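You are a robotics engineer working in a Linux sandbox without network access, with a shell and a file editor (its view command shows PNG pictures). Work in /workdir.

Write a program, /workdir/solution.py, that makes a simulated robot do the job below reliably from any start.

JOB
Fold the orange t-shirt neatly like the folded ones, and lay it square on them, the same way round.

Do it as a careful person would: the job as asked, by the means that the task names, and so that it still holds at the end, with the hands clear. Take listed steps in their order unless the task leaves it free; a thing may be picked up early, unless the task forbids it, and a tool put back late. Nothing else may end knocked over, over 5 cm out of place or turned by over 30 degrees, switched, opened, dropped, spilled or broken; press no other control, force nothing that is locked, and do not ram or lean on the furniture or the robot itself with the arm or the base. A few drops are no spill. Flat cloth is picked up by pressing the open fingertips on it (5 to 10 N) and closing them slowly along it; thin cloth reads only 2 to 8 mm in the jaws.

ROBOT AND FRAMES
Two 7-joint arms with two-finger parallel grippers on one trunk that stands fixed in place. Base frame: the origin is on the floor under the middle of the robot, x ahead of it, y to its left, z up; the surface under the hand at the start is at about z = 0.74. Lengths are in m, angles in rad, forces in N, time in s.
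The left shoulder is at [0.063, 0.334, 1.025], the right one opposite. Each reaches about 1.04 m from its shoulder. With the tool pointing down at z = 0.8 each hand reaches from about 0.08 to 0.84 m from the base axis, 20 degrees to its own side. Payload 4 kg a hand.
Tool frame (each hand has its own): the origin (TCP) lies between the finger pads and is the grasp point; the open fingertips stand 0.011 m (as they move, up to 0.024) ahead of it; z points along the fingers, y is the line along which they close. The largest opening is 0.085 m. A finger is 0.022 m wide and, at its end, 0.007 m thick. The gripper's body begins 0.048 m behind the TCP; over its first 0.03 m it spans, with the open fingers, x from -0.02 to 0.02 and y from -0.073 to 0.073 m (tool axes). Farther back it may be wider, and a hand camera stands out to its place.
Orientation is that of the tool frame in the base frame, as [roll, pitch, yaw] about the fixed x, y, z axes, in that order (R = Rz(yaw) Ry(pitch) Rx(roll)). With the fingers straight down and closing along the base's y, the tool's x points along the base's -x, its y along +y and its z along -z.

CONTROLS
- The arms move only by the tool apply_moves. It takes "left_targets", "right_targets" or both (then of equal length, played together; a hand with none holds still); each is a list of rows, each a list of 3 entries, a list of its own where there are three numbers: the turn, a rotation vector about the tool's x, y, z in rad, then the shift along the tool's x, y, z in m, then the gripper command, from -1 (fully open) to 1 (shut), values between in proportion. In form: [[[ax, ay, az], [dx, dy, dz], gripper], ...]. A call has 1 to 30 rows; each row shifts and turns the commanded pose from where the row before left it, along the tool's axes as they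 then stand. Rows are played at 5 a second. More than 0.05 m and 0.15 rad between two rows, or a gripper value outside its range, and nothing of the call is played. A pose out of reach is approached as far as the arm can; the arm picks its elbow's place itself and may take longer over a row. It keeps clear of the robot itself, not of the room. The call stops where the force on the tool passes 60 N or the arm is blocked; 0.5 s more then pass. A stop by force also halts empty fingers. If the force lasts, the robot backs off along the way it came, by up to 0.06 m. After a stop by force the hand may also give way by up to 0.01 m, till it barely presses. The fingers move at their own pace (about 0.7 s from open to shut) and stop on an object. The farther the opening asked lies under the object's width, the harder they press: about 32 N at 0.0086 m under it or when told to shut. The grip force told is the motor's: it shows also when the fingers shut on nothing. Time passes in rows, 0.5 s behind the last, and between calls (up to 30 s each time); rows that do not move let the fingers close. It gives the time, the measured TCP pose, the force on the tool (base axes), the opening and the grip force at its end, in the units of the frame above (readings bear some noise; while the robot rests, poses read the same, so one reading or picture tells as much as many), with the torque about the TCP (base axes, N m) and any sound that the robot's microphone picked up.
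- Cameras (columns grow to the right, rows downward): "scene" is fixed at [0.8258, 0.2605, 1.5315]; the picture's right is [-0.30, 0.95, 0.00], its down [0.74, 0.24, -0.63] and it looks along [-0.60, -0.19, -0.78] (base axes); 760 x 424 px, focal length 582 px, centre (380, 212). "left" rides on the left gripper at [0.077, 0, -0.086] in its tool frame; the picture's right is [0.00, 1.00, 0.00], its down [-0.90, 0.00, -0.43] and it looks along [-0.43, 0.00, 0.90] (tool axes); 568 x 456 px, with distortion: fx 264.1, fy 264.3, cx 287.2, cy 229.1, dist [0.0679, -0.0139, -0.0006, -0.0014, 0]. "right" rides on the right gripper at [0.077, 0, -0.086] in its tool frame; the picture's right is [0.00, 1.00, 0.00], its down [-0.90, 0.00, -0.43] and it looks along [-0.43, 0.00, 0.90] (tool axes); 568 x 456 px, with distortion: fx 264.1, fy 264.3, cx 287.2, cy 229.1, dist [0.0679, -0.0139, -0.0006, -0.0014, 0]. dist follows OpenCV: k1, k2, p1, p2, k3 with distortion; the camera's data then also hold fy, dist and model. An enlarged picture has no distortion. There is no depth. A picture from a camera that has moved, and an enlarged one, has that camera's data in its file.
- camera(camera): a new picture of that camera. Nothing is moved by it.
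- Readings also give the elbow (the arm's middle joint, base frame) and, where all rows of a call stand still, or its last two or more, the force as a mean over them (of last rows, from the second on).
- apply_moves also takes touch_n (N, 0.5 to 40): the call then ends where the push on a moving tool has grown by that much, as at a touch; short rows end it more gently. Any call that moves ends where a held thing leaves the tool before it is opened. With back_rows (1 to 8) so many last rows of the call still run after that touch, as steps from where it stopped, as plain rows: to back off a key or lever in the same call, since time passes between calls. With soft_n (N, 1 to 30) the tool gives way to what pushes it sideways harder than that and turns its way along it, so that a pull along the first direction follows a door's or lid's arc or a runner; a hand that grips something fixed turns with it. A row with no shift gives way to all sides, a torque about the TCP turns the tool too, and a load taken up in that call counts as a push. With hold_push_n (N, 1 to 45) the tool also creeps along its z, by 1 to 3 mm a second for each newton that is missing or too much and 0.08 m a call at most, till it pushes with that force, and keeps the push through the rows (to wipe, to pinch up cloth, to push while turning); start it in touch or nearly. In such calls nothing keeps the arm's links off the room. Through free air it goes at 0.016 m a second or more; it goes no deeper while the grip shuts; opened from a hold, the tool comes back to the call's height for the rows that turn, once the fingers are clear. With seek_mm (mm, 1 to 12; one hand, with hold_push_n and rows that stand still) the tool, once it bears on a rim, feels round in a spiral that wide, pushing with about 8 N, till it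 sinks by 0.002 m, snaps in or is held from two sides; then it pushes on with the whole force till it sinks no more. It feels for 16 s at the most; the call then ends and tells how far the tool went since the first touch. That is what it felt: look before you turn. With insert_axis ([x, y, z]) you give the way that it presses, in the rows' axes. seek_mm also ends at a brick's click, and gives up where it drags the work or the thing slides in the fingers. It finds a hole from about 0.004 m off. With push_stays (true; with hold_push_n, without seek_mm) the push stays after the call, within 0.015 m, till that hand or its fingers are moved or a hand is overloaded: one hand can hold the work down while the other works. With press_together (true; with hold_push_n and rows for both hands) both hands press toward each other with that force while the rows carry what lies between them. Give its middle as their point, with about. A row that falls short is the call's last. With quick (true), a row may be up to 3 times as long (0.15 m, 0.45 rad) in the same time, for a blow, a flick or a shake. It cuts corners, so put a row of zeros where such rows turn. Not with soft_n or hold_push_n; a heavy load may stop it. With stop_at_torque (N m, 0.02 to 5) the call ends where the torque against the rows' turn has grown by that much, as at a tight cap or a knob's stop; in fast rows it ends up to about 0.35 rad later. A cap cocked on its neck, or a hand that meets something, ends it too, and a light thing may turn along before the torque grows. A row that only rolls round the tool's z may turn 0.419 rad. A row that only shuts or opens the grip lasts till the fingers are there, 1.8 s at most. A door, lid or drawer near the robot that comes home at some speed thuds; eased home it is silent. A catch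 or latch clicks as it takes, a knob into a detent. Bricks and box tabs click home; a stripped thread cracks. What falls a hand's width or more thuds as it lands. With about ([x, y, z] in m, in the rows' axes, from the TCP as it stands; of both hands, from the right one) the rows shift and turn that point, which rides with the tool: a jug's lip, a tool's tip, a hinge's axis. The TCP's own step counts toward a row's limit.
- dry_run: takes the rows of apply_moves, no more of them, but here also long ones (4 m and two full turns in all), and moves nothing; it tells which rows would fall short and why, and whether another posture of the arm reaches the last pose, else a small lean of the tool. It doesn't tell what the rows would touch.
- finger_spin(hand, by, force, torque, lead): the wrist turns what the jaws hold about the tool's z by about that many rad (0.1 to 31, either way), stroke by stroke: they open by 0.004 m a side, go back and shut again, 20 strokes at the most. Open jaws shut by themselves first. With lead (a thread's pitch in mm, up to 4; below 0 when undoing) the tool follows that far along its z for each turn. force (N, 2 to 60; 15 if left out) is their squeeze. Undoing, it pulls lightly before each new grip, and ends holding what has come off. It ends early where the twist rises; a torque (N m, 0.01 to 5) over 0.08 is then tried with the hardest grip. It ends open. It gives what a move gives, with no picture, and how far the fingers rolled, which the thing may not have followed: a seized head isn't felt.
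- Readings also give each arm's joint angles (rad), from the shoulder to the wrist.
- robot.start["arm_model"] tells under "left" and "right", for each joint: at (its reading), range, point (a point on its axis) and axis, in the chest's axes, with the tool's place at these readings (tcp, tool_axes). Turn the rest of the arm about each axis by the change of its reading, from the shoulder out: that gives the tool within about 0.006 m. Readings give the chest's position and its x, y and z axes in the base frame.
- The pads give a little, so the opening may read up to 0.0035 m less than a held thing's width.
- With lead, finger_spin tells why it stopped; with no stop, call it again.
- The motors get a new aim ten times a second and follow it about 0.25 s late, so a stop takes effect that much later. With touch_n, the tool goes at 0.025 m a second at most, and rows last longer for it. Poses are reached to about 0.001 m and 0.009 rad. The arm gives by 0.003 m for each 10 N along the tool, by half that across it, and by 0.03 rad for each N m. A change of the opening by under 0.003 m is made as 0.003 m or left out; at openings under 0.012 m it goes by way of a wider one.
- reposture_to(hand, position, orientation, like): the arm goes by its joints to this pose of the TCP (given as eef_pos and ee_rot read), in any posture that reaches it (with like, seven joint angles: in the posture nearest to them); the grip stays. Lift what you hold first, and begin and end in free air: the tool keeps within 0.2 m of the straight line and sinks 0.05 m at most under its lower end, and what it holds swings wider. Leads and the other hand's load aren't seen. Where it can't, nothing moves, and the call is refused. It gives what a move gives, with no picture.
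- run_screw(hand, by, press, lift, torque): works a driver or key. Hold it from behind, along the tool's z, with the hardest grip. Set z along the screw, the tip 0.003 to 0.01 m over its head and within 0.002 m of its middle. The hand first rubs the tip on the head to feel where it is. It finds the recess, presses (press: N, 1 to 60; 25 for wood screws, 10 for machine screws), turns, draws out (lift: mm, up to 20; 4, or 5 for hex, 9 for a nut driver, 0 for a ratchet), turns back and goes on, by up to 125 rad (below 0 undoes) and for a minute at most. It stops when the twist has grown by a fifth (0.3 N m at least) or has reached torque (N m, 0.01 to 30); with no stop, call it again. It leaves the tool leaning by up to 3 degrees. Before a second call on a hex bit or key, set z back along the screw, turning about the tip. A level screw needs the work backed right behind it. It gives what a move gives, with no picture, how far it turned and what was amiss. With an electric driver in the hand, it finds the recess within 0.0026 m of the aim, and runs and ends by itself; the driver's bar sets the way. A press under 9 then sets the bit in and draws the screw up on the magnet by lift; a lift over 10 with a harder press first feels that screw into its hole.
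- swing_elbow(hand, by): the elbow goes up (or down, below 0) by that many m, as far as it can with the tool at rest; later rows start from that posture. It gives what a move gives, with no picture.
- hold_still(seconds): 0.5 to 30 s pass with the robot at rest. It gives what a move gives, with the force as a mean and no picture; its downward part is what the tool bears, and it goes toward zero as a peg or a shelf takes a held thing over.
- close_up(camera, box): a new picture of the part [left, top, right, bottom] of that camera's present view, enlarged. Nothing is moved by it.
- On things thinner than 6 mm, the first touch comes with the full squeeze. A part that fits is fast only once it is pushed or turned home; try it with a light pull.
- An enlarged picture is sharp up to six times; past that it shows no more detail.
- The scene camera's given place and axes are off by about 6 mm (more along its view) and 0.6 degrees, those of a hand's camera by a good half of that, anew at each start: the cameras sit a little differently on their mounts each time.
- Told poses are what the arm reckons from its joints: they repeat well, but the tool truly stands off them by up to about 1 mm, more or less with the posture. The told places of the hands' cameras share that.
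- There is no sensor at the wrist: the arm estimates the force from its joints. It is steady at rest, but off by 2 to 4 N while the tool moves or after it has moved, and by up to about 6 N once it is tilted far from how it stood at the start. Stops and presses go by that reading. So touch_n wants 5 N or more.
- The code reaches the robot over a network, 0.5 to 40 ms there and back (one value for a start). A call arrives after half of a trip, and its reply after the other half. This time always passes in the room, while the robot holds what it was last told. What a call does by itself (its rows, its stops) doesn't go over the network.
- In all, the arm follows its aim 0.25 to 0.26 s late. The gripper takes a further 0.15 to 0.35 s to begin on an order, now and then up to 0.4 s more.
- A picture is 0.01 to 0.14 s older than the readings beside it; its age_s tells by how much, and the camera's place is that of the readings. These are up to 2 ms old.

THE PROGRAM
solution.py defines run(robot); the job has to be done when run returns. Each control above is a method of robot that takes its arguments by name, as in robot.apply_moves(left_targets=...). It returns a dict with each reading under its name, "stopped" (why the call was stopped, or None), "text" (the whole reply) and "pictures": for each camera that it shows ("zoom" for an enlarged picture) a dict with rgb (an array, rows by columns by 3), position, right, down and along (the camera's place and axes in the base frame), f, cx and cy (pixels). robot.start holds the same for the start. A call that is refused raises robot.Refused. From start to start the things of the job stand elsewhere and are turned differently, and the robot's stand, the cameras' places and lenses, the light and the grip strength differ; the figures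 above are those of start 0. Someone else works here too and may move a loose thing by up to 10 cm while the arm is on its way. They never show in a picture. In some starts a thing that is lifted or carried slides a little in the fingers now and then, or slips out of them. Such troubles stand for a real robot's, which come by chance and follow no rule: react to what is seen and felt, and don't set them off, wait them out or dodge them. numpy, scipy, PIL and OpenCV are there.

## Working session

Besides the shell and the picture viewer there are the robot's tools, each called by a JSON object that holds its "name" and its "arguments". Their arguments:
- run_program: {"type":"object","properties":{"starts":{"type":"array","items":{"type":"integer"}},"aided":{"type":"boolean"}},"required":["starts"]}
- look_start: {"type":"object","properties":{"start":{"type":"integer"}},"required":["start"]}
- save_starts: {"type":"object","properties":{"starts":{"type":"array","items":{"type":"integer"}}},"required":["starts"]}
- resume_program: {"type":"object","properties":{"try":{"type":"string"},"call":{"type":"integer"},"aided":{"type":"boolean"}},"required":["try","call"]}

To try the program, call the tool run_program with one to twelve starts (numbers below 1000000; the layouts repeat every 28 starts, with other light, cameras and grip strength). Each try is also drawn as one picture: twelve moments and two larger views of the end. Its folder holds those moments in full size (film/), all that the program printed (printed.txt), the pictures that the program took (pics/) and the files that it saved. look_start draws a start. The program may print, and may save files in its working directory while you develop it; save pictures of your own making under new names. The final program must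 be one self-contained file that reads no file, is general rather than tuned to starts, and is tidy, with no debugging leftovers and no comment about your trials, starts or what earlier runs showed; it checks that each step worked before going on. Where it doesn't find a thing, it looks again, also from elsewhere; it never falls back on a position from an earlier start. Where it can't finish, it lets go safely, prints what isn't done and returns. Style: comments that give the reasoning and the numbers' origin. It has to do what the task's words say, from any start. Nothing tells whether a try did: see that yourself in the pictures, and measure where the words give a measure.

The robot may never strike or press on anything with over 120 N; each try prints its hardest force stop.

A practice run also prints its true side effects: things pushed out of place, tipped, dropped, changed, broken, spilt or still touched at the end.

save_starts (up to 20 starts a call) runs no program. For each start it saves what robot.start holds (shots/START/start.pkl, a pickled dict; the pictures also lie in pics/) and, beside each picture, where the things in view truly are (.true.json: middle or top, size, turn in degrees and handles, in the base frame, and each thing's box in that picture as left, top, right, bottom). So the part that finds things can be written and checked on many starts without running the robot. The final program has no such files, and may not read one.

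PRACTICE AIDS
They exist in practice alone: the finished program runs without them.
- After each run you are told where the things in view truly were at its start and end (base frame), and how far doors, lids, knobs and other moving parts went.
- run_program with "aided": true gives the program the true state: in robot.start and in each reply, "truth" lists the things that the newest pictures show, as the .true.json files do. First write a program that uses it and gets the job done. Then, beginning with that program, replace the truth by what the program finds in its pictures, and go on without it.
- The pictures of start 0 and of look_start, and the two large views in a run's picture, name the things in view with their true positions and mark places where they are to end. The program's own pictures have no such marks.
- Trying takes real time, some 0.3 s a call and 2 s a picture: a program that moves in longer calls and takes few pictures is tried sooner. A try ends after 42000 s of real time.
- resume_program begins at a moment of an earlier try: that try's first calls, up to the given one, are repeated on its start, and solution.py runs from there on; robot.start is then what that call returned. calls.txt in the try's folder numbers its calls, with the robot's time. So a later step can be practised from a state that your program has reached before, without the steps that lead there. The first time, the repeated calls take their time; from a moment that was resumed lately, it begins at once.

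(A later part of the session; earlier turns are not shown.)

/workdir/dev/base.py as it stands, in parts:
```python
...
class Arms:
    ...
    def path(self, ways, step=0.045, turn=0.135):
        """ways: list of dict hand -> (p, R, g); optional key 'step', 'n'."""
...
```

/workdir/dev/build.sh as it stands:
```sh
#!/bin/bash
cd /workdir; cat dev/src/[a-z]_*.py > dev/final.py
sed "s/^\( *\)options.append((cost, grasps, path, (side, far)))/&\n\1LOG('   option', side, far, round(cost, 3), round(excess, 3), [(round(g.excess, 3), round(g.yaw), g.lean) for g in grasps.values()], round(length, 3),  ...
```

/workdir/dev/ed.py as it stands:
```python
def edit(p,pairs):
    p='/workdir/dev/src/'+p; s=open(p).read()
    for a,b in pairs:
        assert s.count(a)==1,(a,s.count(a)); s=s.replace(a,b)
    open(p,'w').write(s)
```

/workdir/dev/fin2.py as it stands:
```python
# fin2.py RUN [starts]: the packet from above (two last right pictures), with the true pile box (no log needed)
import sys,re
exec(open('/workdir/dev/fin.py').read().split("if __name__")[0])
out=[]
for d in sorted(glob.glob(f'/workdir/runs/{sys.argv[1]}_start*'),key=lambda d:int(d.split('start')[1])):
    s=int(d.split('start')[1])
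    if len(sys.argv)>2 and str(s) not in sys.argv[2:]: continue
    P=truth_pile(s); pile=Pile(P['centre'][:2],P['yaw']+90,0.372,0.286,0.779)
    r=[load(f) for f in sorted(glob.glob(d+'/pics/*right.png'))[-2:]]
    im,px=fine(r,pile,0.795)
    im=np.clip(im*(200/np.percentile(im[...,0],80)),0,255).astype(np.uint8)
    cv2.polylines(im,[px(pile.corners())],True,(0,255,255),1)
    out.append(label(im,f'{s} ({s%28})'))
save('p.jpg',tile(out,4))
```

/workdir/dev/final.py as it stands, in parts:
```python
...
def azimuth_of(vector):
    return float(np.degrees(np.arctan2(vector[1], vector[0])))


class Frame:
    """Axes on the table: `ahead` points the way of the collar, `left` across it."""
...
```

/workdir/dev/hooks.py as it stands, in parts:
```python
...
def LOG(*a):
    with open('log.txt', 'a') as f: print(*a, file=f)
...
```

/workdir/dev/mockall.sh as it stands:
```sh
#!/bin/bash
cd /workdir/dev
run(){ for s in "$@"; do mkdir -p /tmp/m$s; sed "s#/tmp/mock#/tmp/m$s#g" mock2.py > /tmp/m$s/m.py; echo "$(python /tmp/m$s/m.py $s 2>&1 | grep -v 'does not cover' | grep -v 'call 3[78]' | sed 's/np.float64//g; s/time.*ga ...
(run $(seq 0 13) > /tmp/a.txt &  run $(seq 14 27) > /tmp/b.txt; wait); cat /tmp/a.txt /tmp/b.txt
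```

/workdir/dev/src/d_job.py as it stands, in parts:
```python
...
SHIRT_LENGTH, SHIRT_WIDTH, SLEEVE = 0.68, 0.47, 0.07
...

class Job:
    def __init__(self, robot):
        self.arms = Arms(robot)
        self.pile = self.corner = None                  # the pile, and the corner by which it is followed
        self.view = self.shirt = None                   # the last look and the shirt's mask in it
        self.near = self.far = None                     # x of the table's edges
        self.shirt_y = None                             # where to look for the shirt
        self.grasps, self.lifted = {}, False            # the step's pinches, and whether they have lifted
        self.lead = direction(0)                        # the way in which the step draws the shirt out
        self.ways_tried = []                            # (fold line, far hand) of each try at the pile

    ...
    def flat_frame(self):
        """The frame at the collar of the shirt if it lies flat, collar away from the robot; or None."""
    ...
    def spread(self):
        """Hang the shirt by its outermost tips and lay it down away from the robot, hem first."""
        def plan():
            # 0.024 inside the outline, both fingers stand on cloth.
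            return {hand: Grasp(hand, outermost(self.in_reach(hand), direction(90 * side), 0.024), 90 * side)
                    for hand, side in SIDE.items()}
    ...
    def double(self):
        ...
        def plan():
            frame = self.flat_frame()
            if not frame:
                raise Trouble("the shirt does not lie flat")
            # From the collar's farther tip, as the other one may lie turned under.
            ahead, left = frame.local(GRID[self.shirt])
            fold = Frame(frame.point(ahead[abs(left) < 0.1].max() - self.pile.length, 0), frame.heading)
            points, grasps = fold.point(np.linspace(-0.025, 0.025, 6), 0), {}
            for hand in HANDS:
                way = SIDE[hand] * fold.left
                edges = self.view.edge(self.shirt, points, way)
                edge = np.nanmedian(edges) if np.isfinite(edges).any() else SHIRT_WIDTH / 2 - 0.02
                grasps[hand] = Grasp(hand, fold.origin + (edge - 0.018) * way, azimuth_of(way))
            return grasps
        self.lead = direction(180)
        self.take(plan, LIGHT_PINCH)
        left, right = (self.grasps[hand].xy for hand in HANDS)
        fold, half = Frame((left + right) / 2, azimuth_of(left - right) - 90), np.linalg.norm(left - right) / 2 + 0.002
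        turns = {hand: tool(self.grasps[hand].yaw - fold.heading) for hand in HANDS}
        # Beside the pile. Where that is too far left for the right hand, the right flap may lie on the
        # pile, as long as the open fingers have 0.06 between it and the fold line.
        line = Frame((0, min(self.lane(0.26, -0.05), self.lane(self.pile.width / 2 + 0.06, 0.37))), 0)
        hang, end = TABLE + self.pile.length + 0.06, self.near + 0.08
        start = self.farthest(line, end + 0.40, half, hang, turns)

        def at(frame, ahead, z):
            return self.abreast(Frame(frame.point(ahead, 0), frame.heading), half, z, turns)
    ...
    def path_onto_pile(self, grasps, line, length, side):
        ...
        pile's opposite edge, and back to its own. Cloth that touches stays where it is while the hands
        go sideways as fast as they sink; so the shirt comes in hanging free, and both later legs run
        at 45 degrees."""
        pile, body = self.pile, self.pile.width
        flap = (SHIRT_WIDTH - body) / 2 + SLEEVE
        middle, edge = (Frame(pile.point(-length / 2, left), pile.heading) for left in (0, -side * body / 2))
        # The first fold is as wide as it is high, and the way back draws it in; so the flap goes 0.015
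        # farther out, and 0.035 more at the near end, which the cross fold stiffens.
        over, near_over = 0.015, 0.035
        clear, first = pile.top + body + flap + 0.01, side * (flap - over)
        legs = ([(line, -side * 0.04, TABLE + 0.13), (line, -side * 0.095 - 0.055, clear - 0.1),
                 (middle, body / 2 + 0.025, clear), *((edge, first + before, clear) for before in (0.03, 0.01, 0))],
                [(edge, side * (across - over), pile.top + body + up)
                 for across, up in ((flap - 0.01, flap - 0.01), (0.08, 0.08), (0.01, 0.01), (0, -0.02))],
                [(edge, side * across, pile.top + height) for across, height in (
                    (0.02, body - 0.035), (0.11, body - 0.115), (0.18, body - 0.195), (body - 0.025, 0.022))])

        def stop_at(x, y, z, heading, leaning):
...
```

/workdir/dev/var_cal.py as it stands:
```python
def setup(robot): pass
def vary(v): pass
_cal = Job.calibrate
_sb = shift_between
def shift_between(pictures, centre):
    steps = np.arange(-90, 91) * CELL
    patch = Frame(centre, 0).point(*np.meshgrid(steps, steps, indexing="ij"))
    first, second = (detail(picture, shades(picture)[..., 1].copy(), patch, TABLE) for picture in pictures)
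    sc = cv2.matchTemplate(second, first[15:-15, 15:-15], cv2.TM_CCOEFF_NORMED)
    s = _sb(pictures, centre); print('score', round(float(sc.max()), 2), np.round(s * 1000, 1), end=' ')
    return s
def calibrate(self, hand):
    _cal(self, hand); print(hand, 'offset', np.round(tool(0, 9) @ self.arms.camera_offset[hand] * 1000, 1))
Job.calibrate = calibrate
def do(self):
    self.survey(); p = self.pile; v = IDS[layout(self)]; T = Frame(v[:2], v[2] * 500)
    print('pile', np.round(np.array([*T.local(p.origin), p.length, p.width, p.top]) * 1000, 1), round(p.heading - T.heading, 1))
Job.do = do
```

View /workdir/v/p.jpg

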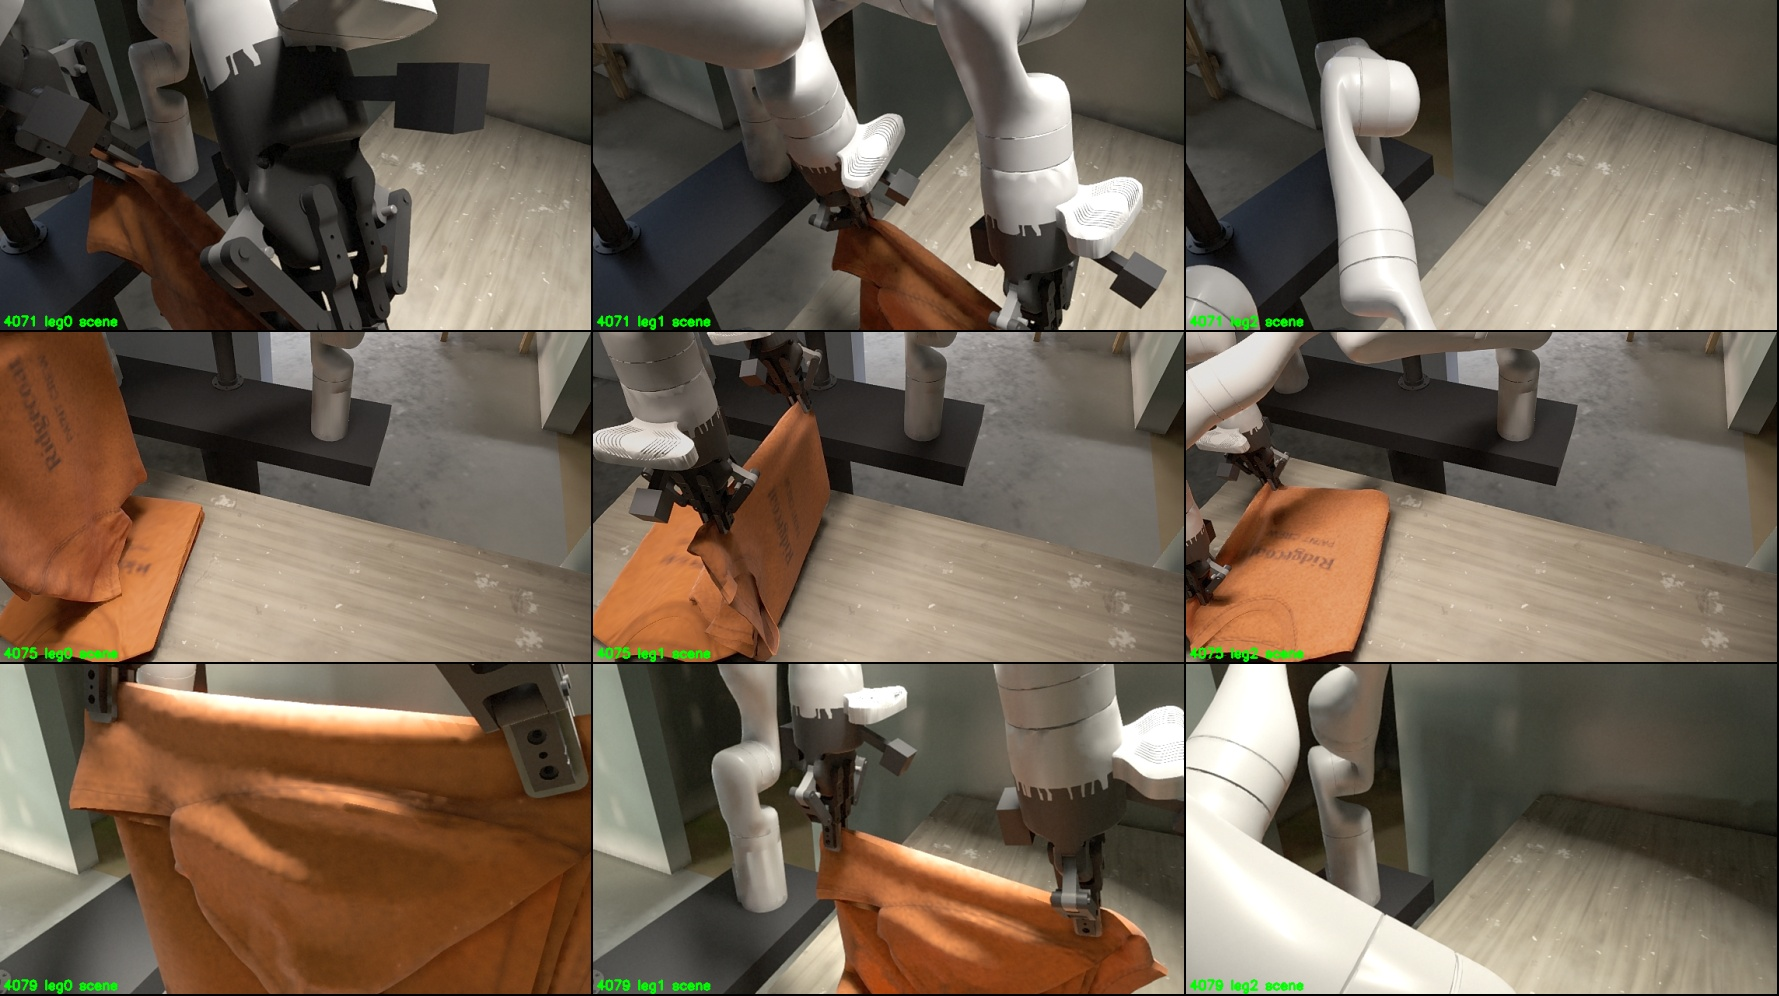

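```bash
cd /workdir; python - <<'E'
import sys; sys.path.insert(0,'dev')
from ed import edit
edit('dev/src/d_job.py',[
("""        fold, half = Frame((left + right) / 2, azimuth_of(left - right) - 90), np.linalg.norm(left - right) / 2 + 0.002
""","""        fold = Frame((left + right) / 2, azimuth_of(left - right) - 90)
        # Hung slack, the knit drapes, and the drape settles into pleats. So the hands stretch it,
        # and make up half of what it lacked of its width, which may lie in a pleat.
        half = (np.linalg.norm(left - right) + SHIRT_WIDTH - 2 * inset) / 4 + STRETCH / 2
"""),
("""        def plan():
            frame = self.flat_frame()
""","""        inset = 0.018                   # half a finger's width, and 0.007 for the picture's error

        def plan():
            frame = self.flat_frame()
"""),
("(edge - 0.018) * way","(edge - inset) * way"),
("""

class Job:""","""STRETCH = 0.016


class Job:"""),
("""        over, near_over = 0.015, 0.035
""","""        over, near_over = 0.015 if side == 1 else -0.003, 0.035
"""),
])
E
cp dev/var.py dev/var_cal.py
cat > dev/var.py <<'E'
def setup(robot): pass
def vary(v):
    global STRETCH
    if v in (0, 26, 7, 10, 14, 20): STRETCH = 0.026
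    LOG('variant', v, STRETCH)
E
bash dev/build.sh; cd dev; time ./mockall.sh 2>&1 | cut -c1-260
```

```text
start 0  ((0.11), 123) cpu 15   1 right 0.017 0.006 6 27 0 6| 1 left 0.005 0.005 0 0 0 0| -1 right 0.062 0.007 0 0 0 0| -1 left 0.057 0.002 0 0 0 0| 1 left| END 
Traceback (most recent call last):   File "/tmp/m1/m.py", line 70, in <module>     open('log.txt', 'w'); r = M(s); t = , 'cpu', round(time.time() - t))                                                      ~~~~~^^^   File "/workdir/solution.py", line 1170, in r
Traceback (most recent call last):   File "/tmp/m2/m.py", line 70, in <module>     open('log.txt', 'w'); r = M(s); t = , 'cpu', round(time.time() - t))                                                      ~~~~~^^^   File "/workdir/solution.py", line 1170, in r
Traceback (most recent call last):   File "/tmp/m3/m.py", line 70, in <module>     open('log.txt', 'w'); r = M(s); t = , 'cpu', round(time.time() - t))                                                      ~~~~~^^^   File "/workdir/solution.py", line 1170, in r
Traceback (most recent call last):   File "/tmp/m4/m.py", line 70, in <module>     open('log.txt', 'w'); r = M(s); t = , 'cpu', round(time.time() - t))                                                      ~~~~~^^^   File "/workdir/solution.py", line 1170, in r
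Traceback (most recent call last):   File "/tmp/m5/m.py", line 70, in <module>     open('log.txt', 'w'); r = M(s); t = , 'cpu', round(time.time() - t))                                                      ~~~~~^^^   File "/workdir/solution.py", line 1170, in r
Traceback (most recent call last):   File "/tmp/m6/m.py", line 70, in <module>     open('log.txt', 'w'); r = M(s); t = , 'cpu', round(time.time() - t))                                                      ~~~~~^^^   File "/workdir/solution.py", line 1170, in r
start 7  ((0.121), 125) cpu 15   1 right 0.014 0.005 6 24 0 6| 1 left 0.0 0.0 0 0 0 0| -1 right 0.059 0.004 0 0 0 0| -1 left 0.057 0.0 0 12 0 0| 1 left| END 
Traceback (most recent call last):   File "/tmp/m8/m.py", line 70, in <module>     open('log.txt', 'w'); r = M(s); t = , 'cpu', round(time.time() - t))                                                      ~~~~~^^^   File "/workdir/solution.py", line 1170, in r
Traceback (most recent call last):   File "/tmp/m9/m.py", line 70, in <module>     open('log.txt', 'w'); r = M(s); t = , 'cpu', round(time.time() - t))                                                      ~~~~~^^^   File "/workdir/solution.py", line 1170, in r
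start 10  ((0.129), 141) cpu 15   1 right 0.01 0.005 6 18 0 0| 1 left 0.049 0.049 0 0 0 0| -1 right 0.059 0.004 0 0 0 0| -1 left 0.099 0.041 0 15 0 0| 1 right| END 
Traceback (most recent call last):   File "/tmp/m11/m.py", line 70, in <module>     open('log.txt', 'w'); r = M(s); t = , 'cpu', round(time.time() - t))                                                      ~~~~~^^^   File "/workdir/solution.py", line 1170, in 
Traceback (most recent call last):   File "/tmp/m12/m.py", line 70, in <module>     open('log.txt', 'w'); r = M(s); t = , 'cpu', round(time.time() - t))                                                      ~~~~~^^^   File "/workdir/solution.py", line 1170, in 
Traceback (most recent call last):   File "/tmp/m13/m.py", line 70, in <module>     open('log.txt', 'w'); r = M(s); t = , 'cpu', round(time.time() - t))                                                      ~~~~~^^^   File "/workdir/solution.py", line 1170, in 
Traceback (most recent call last):   File "/tmp/m15/m.py", line 70, in <module>     open('log.txt', 'w'); r = M(s); t = , 'cpu', round(time.time() - t))                                                      ~~~~~^^^   File "/workdir/solution.py", line 1170, in 
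Traceback (most recent call last):   File "/tmp/m16/m.py", line 70, in <module>     open('log.txt', 'w'); r = M(s); t = , 'cpu', round(time.time() - t))                                                      ~~~~~^^^   File "/workdir/solution.py", line 1170, in 
Traceback (most recent call last):   File "/tmp/m17/m.py", line 70, in <module>     open('log.txt', 'w'); r = M(s); t = , 'cpu', round(time.time() - t))                                                      ~~~~~^^^   File "/workdir/solution.py", line 1170, in 
Traceback (most recent call last):   File "/tmp/m18/m.py", line 70, in <module>     open('log.txt', 'w'); r = M(s); t = , 'cpu', round(time.time() - t))                                                      ~~~~~^^^   File "/workdir/solution.py", line 1170, in 
Traceback (most recent call last):   File "/tmp/m19/m.py", line 70, in <module>     open('log.txt', 'w'); r = M(s); t = , 'cpu', round(time.time() - t))                                                      ~~~~~^^^   File "/workdir/solution.py", line 1170, in 
start 20  ((0.139), 142) cpu 15   1 right 0.009 0.009 0 0 0 0| 1 left 0.054 0.054 0 0 0 0| -1 right 0.062 0.007 0 0 0 0| -1 left 0.094 0.037 0 12 0 0| 1 right| END 
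Traceback (most recent call last):   File "/tmp/m21/m.py", line 70, in <module>     open('log.txt', 'w'); r = M(s); t = , 'cpu', round(time.time() - t))                                                      ~~~~~^^^   File "/workdir/solution.py", line 1170, in 
Traceback (most recent call last):   File "/tmp/m22/m.py", line 70, in <module>     open('log.txt', 'w'); r = M(s); t = , 'cpu', round(time.time() - t))                                                      ~~~~~^^^   File "/workdir/solution.py", line 1170, in 
Traceback (most recent call last):   File "/tmp/m23/m.py", line 70, in <module>     open('log.txt', 'w'); r = M(s); t = , 'cpu', round(time.time() - t))                                                      ~~~~~^^^   File "/workdir/solution.py", line 1170, in 
Traceback (most recent call last):   File "/tmp/m24/m.py", line 70, in <module>     open('log.txt', 'w'); r = M(s); t = , 'cpu', round(time.time() - t))                                                      ~~~~~^^^   File "/workdir/solution.py", line 1170, in 
Traceback (most recent call last):   File "/tmp/m25/m.py", line 70, in <module>     open('log.txt', 'w'); r = M(s); t = , 'cpu', round(time.time() - t))                                                      ~~~~~^^^   File "/workdir/solution.py", line 1170, in 
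start 26  ((0.134), 129) cpu 14   1 right 0.005 0.003 0 12 0 0| 1 left 0.097 0.097 0 0 0 0| -1 right 0.064 0.009 0 0 0 0| -1 left 0.148 0.083 0 27 0 9| 1 right| END 
Traceback (most recent call last):   File "/tmp/m27/m.py", line 70, in <module>     open('log.txt', 'w'); r = M(s); t = , 'cpu', round(time.time() - t))                                                      ~~~~~^^^   File "/workdir/solution.py", line 1170, in Traceback (most recent call last):
  File "<stdin>", line 3, in <module>
  File "/workdir/dev/ed.py", line 2, in edit
    p='/workdir/dev/src/'+p; s=open(p).read()
                               ~~~~^^^
FileNotFoundError: [Errno 2] No such file or directory: '/workdir/dev/src/dev/src/d_job.py'

real	2m6.770s
user	3m51.577s
sys	0m16.138s
```

```bash
cd /workdir; python - <<'E'
import sys; sys.path.insert(0,'dev')
from ed import edit
edit('d_job.py',[
("""        fold, half = Frame((left + right) / 2, azimuth_of(left - right) - 90), np.linalg.norm(left - right) / 2 + 0.002
""","""        fold = Frame((left + right) / 2, azimuth_of(left - right) - 90)
        # Hung slack, the knit drapes, and the drape settles into pleats. So the hands stretch it,
        # and make up half of what it lacked of its width, which may lie in a pleat.
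        half = (np.linalg.norm(left - right) + SHIRT_WIDTH - 2 * inset) / 4 + STRETCH / 2
"""),
("""        def plan():
            frame = self.flat_frame()
""","""        inset = 0.018                   # half a finger's width, and 0.007 for the picture's error

        def plan():
            frame = self.flat_frame()
"""),
("(edge - 0.018) * way","(edge - inset) * way"),
("""

class Job:""","""STRETCH = 0.016


class Job:"""),
("""        over, near_over = 0.015, 0.035
""","""        over, near_over = 0.015 if side == 1 else -0.003, 0.035
"""),
])
E
sed -i 's/0.0043)STRETCH/0.0043)\nSTRETCH/' dev/src/d_job.py; diff dev/old/src_043/d_job.py dev/src/d_job.py
bash dev/build.sh; cd dev; time ./mockall.sh 2>&1 | cut -c1-230
```

```text
8a9
> STRETCH = 0.016
356a358,359
>         inset = 0.018                   # half a finger's width, and 0.007 for the picture's error
> 
369c372
<                 grasps[hand] = Grasp(hand, fold.origin + (edge - 0.018) * way, azimuth_of(way))
---
>                 grasps[hand] = Grasp(hand, fold.origin + (edge - inset) * way, azimuth_of(way))
374c377,380
<         fold, half = Frame((left + right) / 2, azimuth_of(left - right) - 90), np.linalg.norm(left - right) / 2 + 0.002
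---
>         fold = Frame((left + right) / 2, azimuth_of(left - right) - 90)
>         # Hung slack, the knit drapes, and the drape settles into pleats. So the hands stretch it,
>         # and make up half of what it lacked of its width, which may lie in a pleat.
>         half = (np.linalg.norm(left - right) + SHIRT_WIDTH - 2 * inset) / 4 + STRETCH / 2
403c409
<         over, near_over = 0.015, 0.035
---
>         over, near_over = 0.015 if side == 1 else -0.003, 0.035
start 0  ((0.111), 123) cpu 15   1 right 0.017 0.006 6 27 0 6| 1 left 0.005 0.005 0 0 0 0| -1 right 0.062 0.007 0 0 0 0| -1 left 0.057 0.002 0 0 0 0| 1 left| END 
  SHORT call 57 phase 1 left 0.004 5 [0.862 0.405 0.849] [-0.09  1.38  0.3   0.03 -0.3   1.47 -1.47] start 1  ((0.133), 125) cpu 15   1 right 0.009 0.005 0 18 0 0| 1 left 0.0 0.0 0 0 0 0| -1 right 0.061 0.006 0 0 0 0| -1 left 0.05
start 2  ((0.119), 124) cpu 15   1 right 0.023 0.007 6 33 0 12| 1 left 0.003 0.003 0 0 0 0| -1 right 0.06 0.005 0 0 0 0| -1 left 0.055 0.0 0 6 0 0| 1 left| END 
start 3  ((0.108), 123) cpu 14   1 right 0.014 0.006 6 24 0 3| 1 left 0.001 0.001 0 0 0 0| -1 right 0.059 0.004 0 0 0 0| -1 left 0.057 0.002 0 0 0 0| 1 left| END 
  SHORT call 56 phase 1 left 0.003 5 [0.862 0.385 0.848] [-0.07  1.38  0.27  0.03 -0.27  1.47 -1.5 ] start 4  ((0.135), 129) cpu 14   1 right 0.01 0.007 0 15 0 0| 1 left 0.0 0.0 0 0 0 0| -1 right 0.06 0.005 0 0 0 0| -1 left 0.055 
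  SHORT call 55 phase 1 left 0.005 5 [0.909 0.375 0.847] [-0.05  1.4   0.28  0.03 -0.28  1.31 -1.51] start 5  ((0.132), 128) cpu 15   1 right 0.01 0.005 0 21 0 3| 1 left 0.0 0.0 0 0 0 0| -1 right 0.06 0.005 0 0 0 0| -1 left 0.055 
start 6  ((0.119), 127) cpu 15   1 right 0.146 0.005 6 36 -132 42| 1 left 0.004 0.004 0 0 0 0| -1 right 0.06 0.005 0 0 0 0| -1 left 0.059 0.004 0 0 0 0| 1 left| END 
start 7  ((0.122), 125) cpu 15   1 right 0.014 0.005 6 24 0 6| 1 left 0.0 0.0 0 0 0 0| -1 right 0.06 0.005 0 0 0 0| -1 left 0.057 0.0 0 12 0 0| 1 left| END 
start 8  ((0.12), 123) cpu 15   1 right 0.032 0.006 12 39 0 15| 1 left 0.002 0.002 0 0 0 0| -1 right 0.059 0.004 0 0 0 0| -1 left 0.056 0.001 0 0 0 0| 1 left| END 
start 9  ((0.114), 124) cpu 17   1 right 0.019 0.008 6 27 0 6| 1 left 0.0 0.0 0 0 0 0| -1 right 0.062 0.007 0 0 0 0| -1 left 0.058 0.003 0 0 0 0| 1 left| END 
start 10  ((0.129), 141) cpu 16   1 right 0.01 0.005 6 18 0 0| 1 left 0.049 0.049 0 0 0 0| -1 right 0.059 0.004 0 0 0 0| -1 left 0.099 0.041 0 15 0 0| 1 right| END 
start 11  ((0.138), 134) cpu 15   1 right 0.163 0.003 0.052 48 60 0 0| 1 left 0.084 0.004 0 0 36 60| -1 right 0.074 0.002 6 33 0 15| -1 left 0.069 0.004 0 0 12 21| -1 left| END 
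  SHORT call 56 phase 1 right 0.003 5 [ 0.861 -0.182  0.849] [ 0.19  1.39  0.33  0.03 -0.33  1.43 -1.74] start 12  ((0.14), 131) cpu 17   1 right 0.007 0.007 0 6 0 0| 1 left 0.012 0.012 0 0 0 0| -1 right 0.061 0.006 0 0 0 0| -1 le
start 13  ((0.129), 124) cpu 17   1 right 0.018 0.004 6 30 0 9| 1 left 0.025 0.025 0 0 0 0| -1 right 0.058 0.003 0 0 0 0| -1 left 0.073 0.017 0 9 0 0| 1 right| END 
  SHORT call 55 phase 1 left 0.003 5 [0.907 0.31  0.847] [ 0.03  1.4   0.22  0.03 -0.23  1.31 -1.59] start 14  ((0.13), 130) cpu 14   1 right 0.02 0.019 0 9 0 0| 1 left 0.052 0.052 0 0 0 0| -1 right 0.061 0.006 0 0 0 0| -1 left 0.
start 15  ((0.103), 83) cpu 14   1 right 0.241 0.02 0.096 54 60 0 0| 1 left 0.124 0.003 0 0 54 57| -1 right 0.084 0.004 12 39 0 15| -1 left 0.084 0.002 0 0 24 30| -1 left| END 
  SHORT call 57 phase 1 left 0.004 5 [0.909 0.31  0.847] [ 0.02  1.41  0.23  0.03 -0.23  1.31 -1.59] start 16  ((0.133), 142) cpu 15   1 right 0.007 0.006 0 9 0 0| 1 left 0.037 0.037 0 0 0 0| -1 right 0.061 0.006 0 0 0 0| -1 left 
  SHORT call 55 phase 1 left 0.004 5 [0.862 0.392 0.848] [-0.07  1.38  0.3   0.03 -0.3   1.47 -1.49]   SHORT call 55 phase 1 right 0.004 5 [ 0.861 -0.126  0.849] [ 0.25  1.39  0.3   0.03 -0.3   1.39 -1.81] start 17  ((0.136), 128)
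  SHORT call 56 phase 1 left 0.004 5 [0.909 0.31  0.847] [ 0.03  1.41  0.23  0.03 -0.24  1.31 -1.59] start 18  ((0.141), 129) cpu 15   1 right 0.003 0.003 0 3 0 0| 1 left 0.081 0.081 0 0 0 0| -1 right 0.066 0.011 0 0 0 0| -1 left 
  SHORT call 57 phase 1 left 0.004 5 [0.858 0.675 0.848] [-0.4   1.41  0.31  0.03 -0.31  1.23 -1.16] start 19  ((0.147), 132) cpu 14   1 right 0.128 0.003 54 60 0 0| 1 left 0.151 0.002 0 0 66 48| -1 right 0.061 0.003 6 15 0 0| -1 
start 20  ((0.139), 141) cpu 14   1 right 0.009 0.009 0 0 0 0| 1 left 0.054 0.054 0 0 0 0| -1 right 0.063 0.008 0 0 0 0| -1 left 0.094 0.037 0 12 0 0| 1 right| END 
start 21  ((0.142), 129) cpu 15   1 right 0.006 0.006 0 0 0 0| 1 left 0.049 0.049 0 0 0 0| -1 right 0.062 0.007 0 0 0 0| -1 left 0.09 0.035 0 3 0 0| 1 right| END 
start 22  ((0.134), 142) cpu 16   1 right 0.005 0.005 0 0 0 0| 1 left 0.028 0.028 0 0 0 0| -1 right 0.06 0.005 0 0 0 0| -1 left 0.061 0.006 0 3 0 0| 1 right| END 
  SHORT call 56 phase 1 left 0.004 5 [0.907 0.377 0.847] [-0.05  1.4   0.28  0.03 -0.28  1.31 -1.51] start 23  ((0.133), 129) cpu 17   1 right 0.012 0.007 0 21 0 3| 1 left 0.0 0.0 0 0 0 0| -1 right 0.061 0.006 0 0 0 0| -1 left 0.0
  SHORT call 57 phase 1 left 0.004 5 [0.862 0.405 0.849] [-0.09  1.38  0.31  0.03 -0.31  1.47 -1.47] start 24  ((0.132), 126) cpu 16   1 right 0.011 0.006 6 18 0 0| 1 left 0.0 0.0 0 0 0 0| -1 right 0.062 0.007 0 0 0 0| -1 left 0.0
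  SHORT call 57 phase 1 left 0.005 5 [0.955 0.431 0.846] [-0.11  1.44  0.28  0.03 -0.28  1.1  -1.45] start 25  ((0.118), 123) cpu 14   1 right 0.066 0.006 6 39 -36 18| 1 left 0.005 0.005 0 0 0 0| -1 right 0.061 0.006 0 0 0 0| -1 l
start 26  ((0.133), 124) cpu 17   1 right 0.005 0.003 0 12 0 0| 1 left 0.097 0.097 0 0 0 0| -1 right 0.063 0.008 0 0 0 0| -1 left 0.148 0.083 0 27 0 9| 1 right| END 
start 27  ((0.117), 124) cpu 17   1 right 0.154 0.014 6 36 -132 42| 1 left 0.005 0.005 0 0 0 0| -1 right 0.061 0.006 0 0 0 0| -1 left 0.056 0.001 0 0 0 0| 1 left| END 
real	3m50.261s
user	7m6.808s
sys	0m23.787s
```

```bash
cd /workdir; echo "ROUNDS = 1" >> dev/var.py; bash dev/build.sh; python -c "import ast;ast.parse(open('solution.py').read())"; tail -8 solution.py
```

```text
    except Trouble as e: print('TROUBLE', e); LOG('TROUBLE', e)
    except DevStop: print('TROUBLE dev stop')
def setup(robot): pass
def vary(v):
    global STRETCH
    if v in (0, 26, 7, 10, 14, 20): STRETCH = 0.026
    LOG('variant', v, STRETCH)
ROUNDS = 1
```

{"name": "run_program", "arguments": {"starts": [5053,5058,5051,5055,5045,5059,5040,5066,5047,5050,5054,5060], "aided": true}}

```text
start 5053: the program ran to its end; ended at 256 s after 146 calls; force stops 0; side effects: none; picture: runs/044_start5053/film.png
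truly, at the start (base frame, m): orange t-shirt middle [0.569, 0.112, 0.764], its own corners (two of the hem, then the upper outer ends) [[0.416, 0.204, 0.742], [0.355, 0.113, 0.755], [0.624, -0.078, 0.741], [0.499, 0.199, 0.775]], the middle of its top edge [0.724, 0.111, 0.742], 27% lying open; folded orange t-shirt middle [0.618, -0.347, 0.769], turned -98.0 degrees; folded orange t-shirt middle [0.621, -0.358, 0.749], turned -101.0 degrees
truly, at the end (base frame, m): orange t-shirt middle [0.605, -0.346, 0.793], its own corners (two of the hem, then the upper outer ends) [[0.771, -0.278, 0.781], [0.725, -0.364, 0.781], [0.675, -0.361, 0.78], [0.639, -0.38, 0.81]], the middle of its top edge [0.772, -0.366, 0.781], 27% lying open; folded orange t-shirt middle [0.618, -0.347, 0.769], turned -98.0 degrees
The shirt lies folded on the pile.

start 5058: the program ran to its end; ended at 256 s after 150 calls; force stops 0; side effects: none; picture: runs/044_start5058/film.png
truly, at the start (base frame, m): orange t-shirt middle [0.544, 0.0, 0.764], its own corners (two of the hem, then the upper outer ends) [[0.406, 0.116, 0.742], [0.332, 0.035, 0.755], [0.568, -0.195, 0.741], [0.487, 0.098, 0.775]], the middle of its top edge [0.696, -0.024, 0.742], 27% lying open; folded orange t-shirt middle [0.564, -0.453, 0.769], turned -83.0 degrees; folded orange t-shirt middle [0.569, -0.453, 0.749], turned -85.0 degrees
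truly, at the end (base frame, m): orange t-shirt middle [0.55, -0.446, 0.793], its own corners (two of the hem, then the upper outer ends) [[0.696, -0.351, 0.781], [0.681, -0.454, 0.788], [0.629, -0.44, 0.78], [0.609, -0.471, 0.809]], the middle of its top edge [0.721, -0.428, 0.781], 26% lying open; folded orange t-shirt middle [0.564, -0.453, 0.769], turned -83.0 degrees
The shirt lies folded on the pile.

start 5051: the program ran to its end; ended at 270 s after 154 calls; force stops 0; side effects: none; picture: runs/044_start5051/film.png
truly, at the start (base frame, m): orange t-shirt middle [0.61, 0.335, 0.764], its own corners (two of the hem, then the upper outer ends) [[0.457, 0.43, 0.742], [0.395, 0.339, 0.755], [0.661, 0.145, 0.741], [0.54, 0.424, 0.775]], the middle of its top edge [0.764, 0.332, 0.742], 27% lying open; folded orange t-shirt middle [0.615, -0.103, 0.769], turned -99.0 degrees; folded orange t-shirt middle [0.618, -0.113, 0.749], turned -101.0 degrees
truly, at the end (base frame, m): orange t-shirt middle [0.61, -0.106, 0.791], its own corners (two of the hem, then the upper outer ends) [[0.767, -0.085, 0.781], [0.719, -0.186, 0.781], [0.66, -0.08, 0.795], [0.694, -0.086, 0.78]], the middle of its top edge [0.784, -0.139, 0.781], 29% lying open; folded orange t-shirt middle [0.615, -0.103, 0.769], turned -99.0 degrees
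The shirt lies folded on the pile.

start 5055: the program ran to its end; ended at 283 s after 153 calls; force stops 0; side effects: none; picture: runs/044_start5055/film.png
truly, at the start (base frame, m): orange t-shirt middle [0.57, 0.497, 0.764], its own corners (two of the hem, then the upper outer ends) [[0.425, 0.603, 0.742], [0.356, 0.517, 0.755], [0.607, 0.304, 0.741], [0.507, 0.591, 0.775]], the middle of its top edge [0.724, 0.483, 0.742], 27% lying open; folded orange t-shirt middle [0.604, 0.052, 0.769], turned -80.0 degrees; folded orange t-shirt middle [0.609, 0.053, 0.749], turned -83.0 degrees
truly, at the end (base frame, m): orange t-shirt middle [0.595, 0.05, 0.791], its own corners (two of the hem, then the upper outer ends) [[0.741, 0.135, 0.781], [0.737, 0.021, 0.791], [0.632, 0.088, 0.789], [0.647, 0.065, 0.78]], the middle of its top edge [0.768, 0.063, 0.781], 28% lying open
The shirt lies folded on the pile.

start 5045: the program ran to its end; ended at 262 s after 148 calls; force stops 0; side effects: none; picture: runs/044_start5045/film.png
truly, at the start (base frame, m): orange t-shirt middle [0.523, 0.101, 0.764], its own corners (two of the hem, then the upper outer ends) [[0.372, 0.198, 0.742], [0.309, 0.108, 0.755], [0.572, -0.09, 0.741], [0.455, 0.19, 0.775]], the middle of its top edge [0.677, 0.096, 0.742], 27% lying open; folded orange t-shirt middle [0.515, -0.341, 0.769], turned -88.0 degrees; folded orange t-shirt middle [0.52, -0.347, 0.749], turned -90.0 degrees
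truly, at the end (base frame, m): orange t-shirt middle [0.496, -0.344, 0.793], its own corners (two of the hem, then the upper outer ends) [[0.62, -0.226, 0.785], [0.565, -0.323, 0.781], [0.567, -0.359, 0.78], [0.552, -0.374, 0.805]], the middle of its top edge [0.691, -0.343, 0.781], 29% lying open; folded orange t-shirt middle [0.515, -0.341, 0.769], turned -88.0 degrees
The shirt lies folded on the pile.

start 5059: the program ran to its end; ended at 281 s after 155 calls; force stops 0; side effects: none; picture: runs/044_start5059/film.png
truly, at the start (base frame, m): orange t-shirt middle [0.466, 0.391, 0.764], its own corners (two of the hem, then the upper outer ends) [[0.308, 0.475, 0.742], [0.252, 0.38, 0.755], [0.531, 0.205, 0.741], [0.391, 0.475, 0.775]], the middle of its top edge [0.62, 0.4, 0.742], 27% lying open; folded orange t-shirt middle [0.524, -0.039, 0.769], turned -91.0 degrees; folded orange t-shirt middle [0.53, -0.049, 0.749], turned -94.0 degrees
truly, at the end (base frame, m): orange t-shirt middle [0.509, -0.039, 0.792], its own corners (two of the hem, then the upper outer ends) [[0.653, -0.007, 0.781], [0.65, -0.083, 0.781], [0.565, -0.009, 0.798], [0.563, -0.015, 0.78]], the middle of its top edge [0.686, -0.039, 0.781], 28% lying open; folded orange t-shirt middle [0.524, -0.039, 0.769], turned -91.0 degrees
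The shirt lies folded on the pile.

start 5040: the program ran to its end; ended at 252 s after 146 calls; force stops 0; side effects: none; picture: runs/044_start5040/film.png
truly, at the start (base frame, m): orange t-shirt middle [0.511, 0.134, 0.764], its own corners (two of the hem, then the upper outer ends) [[0.356, 0.224, 0.742], [0.297, 0.131, 0.755], [0.569, -0.054, 0.741], [0.439, 0.22, 0.775]], the middle of its top edge [0.665, 0.136, 0.742], 27% lying open; folded orange t-shirt middle [0.544, -0.301, 0.769], turned -88.0 degrees; folded orange t-shirt middle [0.55, -0.307, 0.749], turned -91.0 degrees
truly, at the end (base frame, m): orange t-shirt middle [0.536, -0.304, 0.791], its own corners (two of the hem, then the upper outer ends) [[0.695, -0.204, 0.781], [0.678, -0.312, 0.782], [0.606, -0.306, 0.78], [0.575, -0.344, 0.798]], the middle of its top edge [0.709, -0.29, 0.781], 27% lying open; folded orange t-shirt middle [0.544, -0.301, 0.769], turned -88.0 degrees
The shirt lies folded on the pile.

start 5066: the program ran to its end; ended at 257 s after 146 calls; force stops 0; side effects: none; picture: runs/044_start5066/film.png
truly, at the start (base frame, m): orange t-shirt middle [0.592, -0.063, 0.764], its own corners (two of the hem, then the upper outer ends) [[0.449, 0.046, 0.742], [0.379, -0.038, 0.755], [0.625, -0.256, 0.741], [0.531, 0.032, 0.775]], the middle of its top edge [0.745, -0.08, 0.742], 27% lying open; folded orange t-shirt middle [0.567, -0.469, 0.769], turned -91.0 degrees; folded orange t-shirt middle [0.573, -0.479, 0.749], turned -93.0 degrees
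truly, at the end (base frame, m): orange t-shirt middle [0.558, -0.479, 0.792], its own corners (two of the hem, then the upper outer ends) [[0.693, -0.416, 0.781], [0.705, -0.53, 0.781], [0.623, -0.483, 0.78], [0.616, -0.521, 0.798]], the middle of its top edge [0.734, -0.461, 0.781], 29% lying open; folded orange t-shirt middle [0.567, -0.469, 0.769], turned -91.0 degrees
The shirt lies folded on the pile.

start 5047: the program ran to its end; ended at 250 s after 146 calls; force stops 0; side effects: none; picture: runs/044_start5047/film.png
truly, at the start (base frame, m): orange t-shirt middle [0.573, 0.064, 0.764], its own corners (two of the hem, then the upper outer ends) [[0.424, 0.164, 0.742], [0.359, 0.075, 0.755], [0.618, -0.127, 0.741], [0.507, 0.155, 0.775]], the middle of its top edge [0.727, 0.057, 0.742], 27% lying open; folded orange t-shirt middle [0.539, -0.369, 0.769], turned -87.0 degrees; folded orange t-shirt middle [0.544, -0.374, 0.749], turned -89.0 degrees
truly, at the end (base frame, m): orange t-shirt middle [0.532, -0.373, 0.792], its own corners (two of the hem, then the upper outer ends) [[0.68, -0.292, 0.781], [0.665, -0.387, 0.781], [0.585, -0.379, 0.78], [0.58, -0.408, 0.8]], the middle of its top edge [0.707, -0.36, 0.781], 28% lying open; folded orange t-shirt middle [0.539, -0.369, 0.769], turned -87.0 degrees
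The shirt lies folded on the pile.

start 5050: the program ran to its end; ended at 248 s after 146 calls; force stops 0; side effects: none; picture: runs/044_start5050/film.png
truly, at the start (base frame, m): orange t-shirt middle [0.55, 0.036, 0.764], its own corners (two of the hem, then the upper outer ends) [[0.4, 0.134, 0.742], [0.336, 0.044, 0.755], [0.598, -0.155, 0.741], [0.482, 0.126, 0.775]], the middle of its top edge [0.704, 0.03, 0.742], 27% lying open; folded orange t-shirt middle [0.571, -0.409, 0.769], turned -99.0 degrees; folded orange t-shirt middle [0.574, -0.419, 0.749], turned -101.0 degrees
truly, at the end (base frame, m): orange t-shirt middle [0.561, -0.405, 0.793], its own corners (two of the hem, then the upper outer ends) [[0.727, -0.351, 0.781], [0.703, -0.441, 0.781], [0.635, -0.418, 0.78], [0.615, -0.423, 0.805]], the middle of its top edge [0.729, -0.429, 0.781], 27% lying open; folded orange t-shirt middle [0.571, -0.409, 0.769], turned -99.0 degrees
The shirt lies folded on the pile.

start 5054: the program ran to its end; ended at 264 s after 151 calls; force stops 0; side effects: none; picture: runs/044_start5054/film.png
truly, at the start (base frame, m): orange t-shirt middle [0.508, -0.006, 0.764], its own corners (two of the hem, then the upper outer ends) [[0.359, 0.094, 0.742], [0.294, 0.005, 0.755], [0.553, -0.197, 0.741], [0.441, 0.085, 0.775]], the middle of its top edge [0.662, -0.013, 0.742], 27% lying open; folded orange t-shirt middle [0.53, -0.454, 0.769], turned -69.0 degrees; folded orange t-shirt middle [0.534, -0.464, 0.749], turned -72.0 degrees
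truly, at the end (base frame, m): orange t-shirt middle [0.506, -0.466, 0.793], its own corners (two of the hem, then the upper outer ends) [[0.625, -0.358, 0.781], [0.626, -0.438, 0.781], [0.557, -0.466, 0.78], [0.601, -0.45, 0.801]], the middle of its top edge [0.671, -0.406, 0.781], 28% lying open; folded orange t-shirt middle [0.53, -0.454, 0.769], turned -69.0 degrees
The shirt lies folded on the pile.

start 5060: the program ran to its end; ended at 263 s after 148 calls; force stops 0; side effects: none; picture: runs/044_start5060/film.png
truly, at the start (base frame, m): orange t-shirt middle [0.472, -0.022, 0.764], its own corners (two of the hem, then the upper outer ends) [[0.326, 0.081, 0.742], [0.259, -0.006, 0.755], [0.513, -0.215, 0.741], [0.408, 0.07, 0.775]], the middle of its top edge [0.626, -0.034, 0.742], 27% lying open; folded orange t-shirt middle [0.497, -0.461, 0.769], turned -91.0 degrees; folded orange t-shirt middle [0.503, -0.472, 0.749], turned -94.0 degrees
truly, at the end (base frame, m): orange t-shirt middle [0.483, -0.471, 0.792], its own corners (two of the hem, then the upper outer ends) [[0.618, -0.39, 0.782], [0.61, -0.492, 0.78], [0.539, -0.482, 0.782], [0.548, -0.517, 0.803]], the middle of its top edge [0.661, -0.466, 0.781], 29% lying open; folded orange t-shirt middle [0.497, -0.461, 0.769], turned -91.0 degrees
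The shirt lies folded on the pile.
```

```bash
cd /workdir; python dev/wid.py 044 2>/dev/null | cut -c1-200; python dev/meas.py 044 2>/dev/null; python dev/doub2.py 044 4 >/dev/null; cp v/p.jpg v/p4.jpg; python dev/fin2.py 044
```

```text
044 5040 L 0 flat h  0.5 edges 241 237 w 477 sh -38 -29 | doubled h  0.0 edges 246 251 w 496 sh -30 -24 diff   6 | 0.0032 0.004 Fy  -0.9  1.7 w 0.0027 0.004
044 5045 L 5 flat h -1.5 edges 237 230 w 466 sh -37 -25 | doubled h  0.0 edges 238 253 w 490 sh -51 -29 diff  22 | 0.004 0.0032 Fy  1.8  0.1 w 0.0036 0.0032
044 5047 L 7 flat h -0.8 edges 234 227 w 460 sh -38 -26 | doubled h  1.5 edges 251 244 w 494 sh -33 -31 diff   2 | 0.0032 0.0029 Fy  -2.2  1.4 w 0.0032 0.0029
044 5050 L10 flat h -0.8 edges 237 237 w 473 sh -36 -27 | doubled h  0.0 edges 250 247 w 496 sh -31 -27 diff   4 | 0.0036 0.004 Fy  -0.9  2.7 w 0.0036 0.004
044 5051 L11 flat h -2.1 edges 236 236 w 471 sh -36 -28 | doubled h  0.6 edges 247 nan w nan sh -30 -29 diff   1 | 0.003 0.0027 Fy  1.4  0.0 w 0.0027 0.0023
044 5053 L13 flat h -1.2 edges 229 223 w 451 sh -37 -29 | doubled h  0.5 edges 233 252 w 484 sh -35 -23 diff  12 | 0.0031 0.0027 Fy  -0.7  1.5 w 0.0027 0.0027
044 5054 L14 flat h -0.9 edges 237 232 w 468 sh -43 -31 | doubled h  0.0 edges 252 235 w 486 sh -35 -29 diff   6 | 0.0048 0.0027 Fy  1.2  3.2 w 0.0036 0.0023
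044 5055 L15 flat h  4.2 edges 236 235 w 470 sh -42 -27 | doubled h  0.0 edges 245 nan w nan sh -30 -26 diff   4 | 0.0039 0.0039 Fy  -1.8  2.5 w 0.0039 0.0035
044 5058 L18 flat h  1.0 edges 236 235 w 470 sh -38 -25 | doubled h -0.6 edges 240 247 w 486 sh -33 -22 diff  11 | 0.0032 0.0032 Fy  -0.6  -0.9 w 0.0023 0.0032
044 5059 L19 flat h -0.1 edges 237 234 w 470 sh -36 -30 | doubled h  0.0 edges 240 243 w 482 sh -33 -26 diff   7 | 0.003 0.0027 Fy  0.7  -0.9 w 0.003 0.0027
044 5060 L20 flat h -2.3 edges 238 238 w 475 sh -36 -31 | doubled h  0.0 edges 253 248 w 500 sh -35 -33 diff   2 | 0.0031 0.0028 Fy  -0.4  0.3 w 0.0031 0.0028
044 5066 L26 flat h -1.5 edges 238 237 w 474 sh -37 -26 | doubled h  0.5 edges 253 242 w 494 sh -31 -23 diff   8 | 0.0035 0.0032 Fy  -2.1  -0.1 w 0.0035 0.0032
5040 pile L 136 R 141 B 181 F 172 | out L    6[   0   10] R    0[  -4    6] B   -6[  -6   -2] collar    6    8 | w 9 l 0 max out 20
5045 pile L 136 R 142 B 181 F 172 | out L   10[   6   14] R   -2[  -6    6] B   10[   4   20] collar   11   -0 | w 12 l 19 max out 20
5047 pile L 133 R 141 B 179 F 171 | out L   10[   6   14] R    0[  -4    4] B   -2[  -6   10] collar    9    3 | w 13 l 7 max out 18
5050 pile L 137 R 142 B 180 F 177 | out L    9[   0   12] R   -2[  -5    0] B    2[  -4    4] collar    1    5 | w 7 l 3 max out 12
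5051 pile L 135 R 143 B 182 F 174 | out L    6[   0   10] R    8[  -2   14] B   -5[  -7   -1] collar   13  -12 | w 15 l 8 max out 26
5053 pile L 134 R 141 B 179 F 173 | out L    6[   2    9] R   -2[  -4   -1] B    5[   1    9] collar   -1    2 | w 5 l 3 max out 13
5054 pile L 134 R 141 B 177 F 176 | out L    4[   0    6] R   -3[  -5   -1] B   11[   6   26] collar   -4    0 | w 2 l 6 max out 25
5055 pile L 134 R 144 B 180 F 173 | out L    9[   4   18] R    5[  -2   12] B   -4[  -6    6] collar    5  -16 | w 17 l 1 max out 18
5058 pile L 136 R 142 B 179 F 176 | out L   10[   6   14] R   -2[  -7   -1] B    8[  -6   10] collar   -1    5 | w 8 l 6 max out 17
5059 pile L 135 R 143 B 181 F 174 | out L    3[  -2   10] R    3[  -6   10] B    2[  -2    4] collar    4    6 | w 8 l 4 max out 14
5060 pile L 137 R 139 B 181 F 174 | out L    0[  -2    8] R    2[  -4    8] B    6[   2   14] collar    3    3 | w 8 l 9 max out 14
5066 pile L 136 R 141 B 180 F 177 | out L    4[  -2    6] R   12[  -1   18] B   -4[  -6   10] collar    7   11 | w 20 l 2 max out 22Traceback (most recent call last):
  File "/workdir/dev/doub2.py", line 13, in <module>
    fr,length=j.doubled_frame(); txt='%.3f h %.1f'%(length,fr.heading); c=Frame(fr.point(0.18,0),fr.heading); im,px=fine(ps,c,CLOTH+0.004,0.0015,0.25,0.38)
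    ^^^^^^^^^
TypeError: cannot unpack non-iterable NoneType object
```

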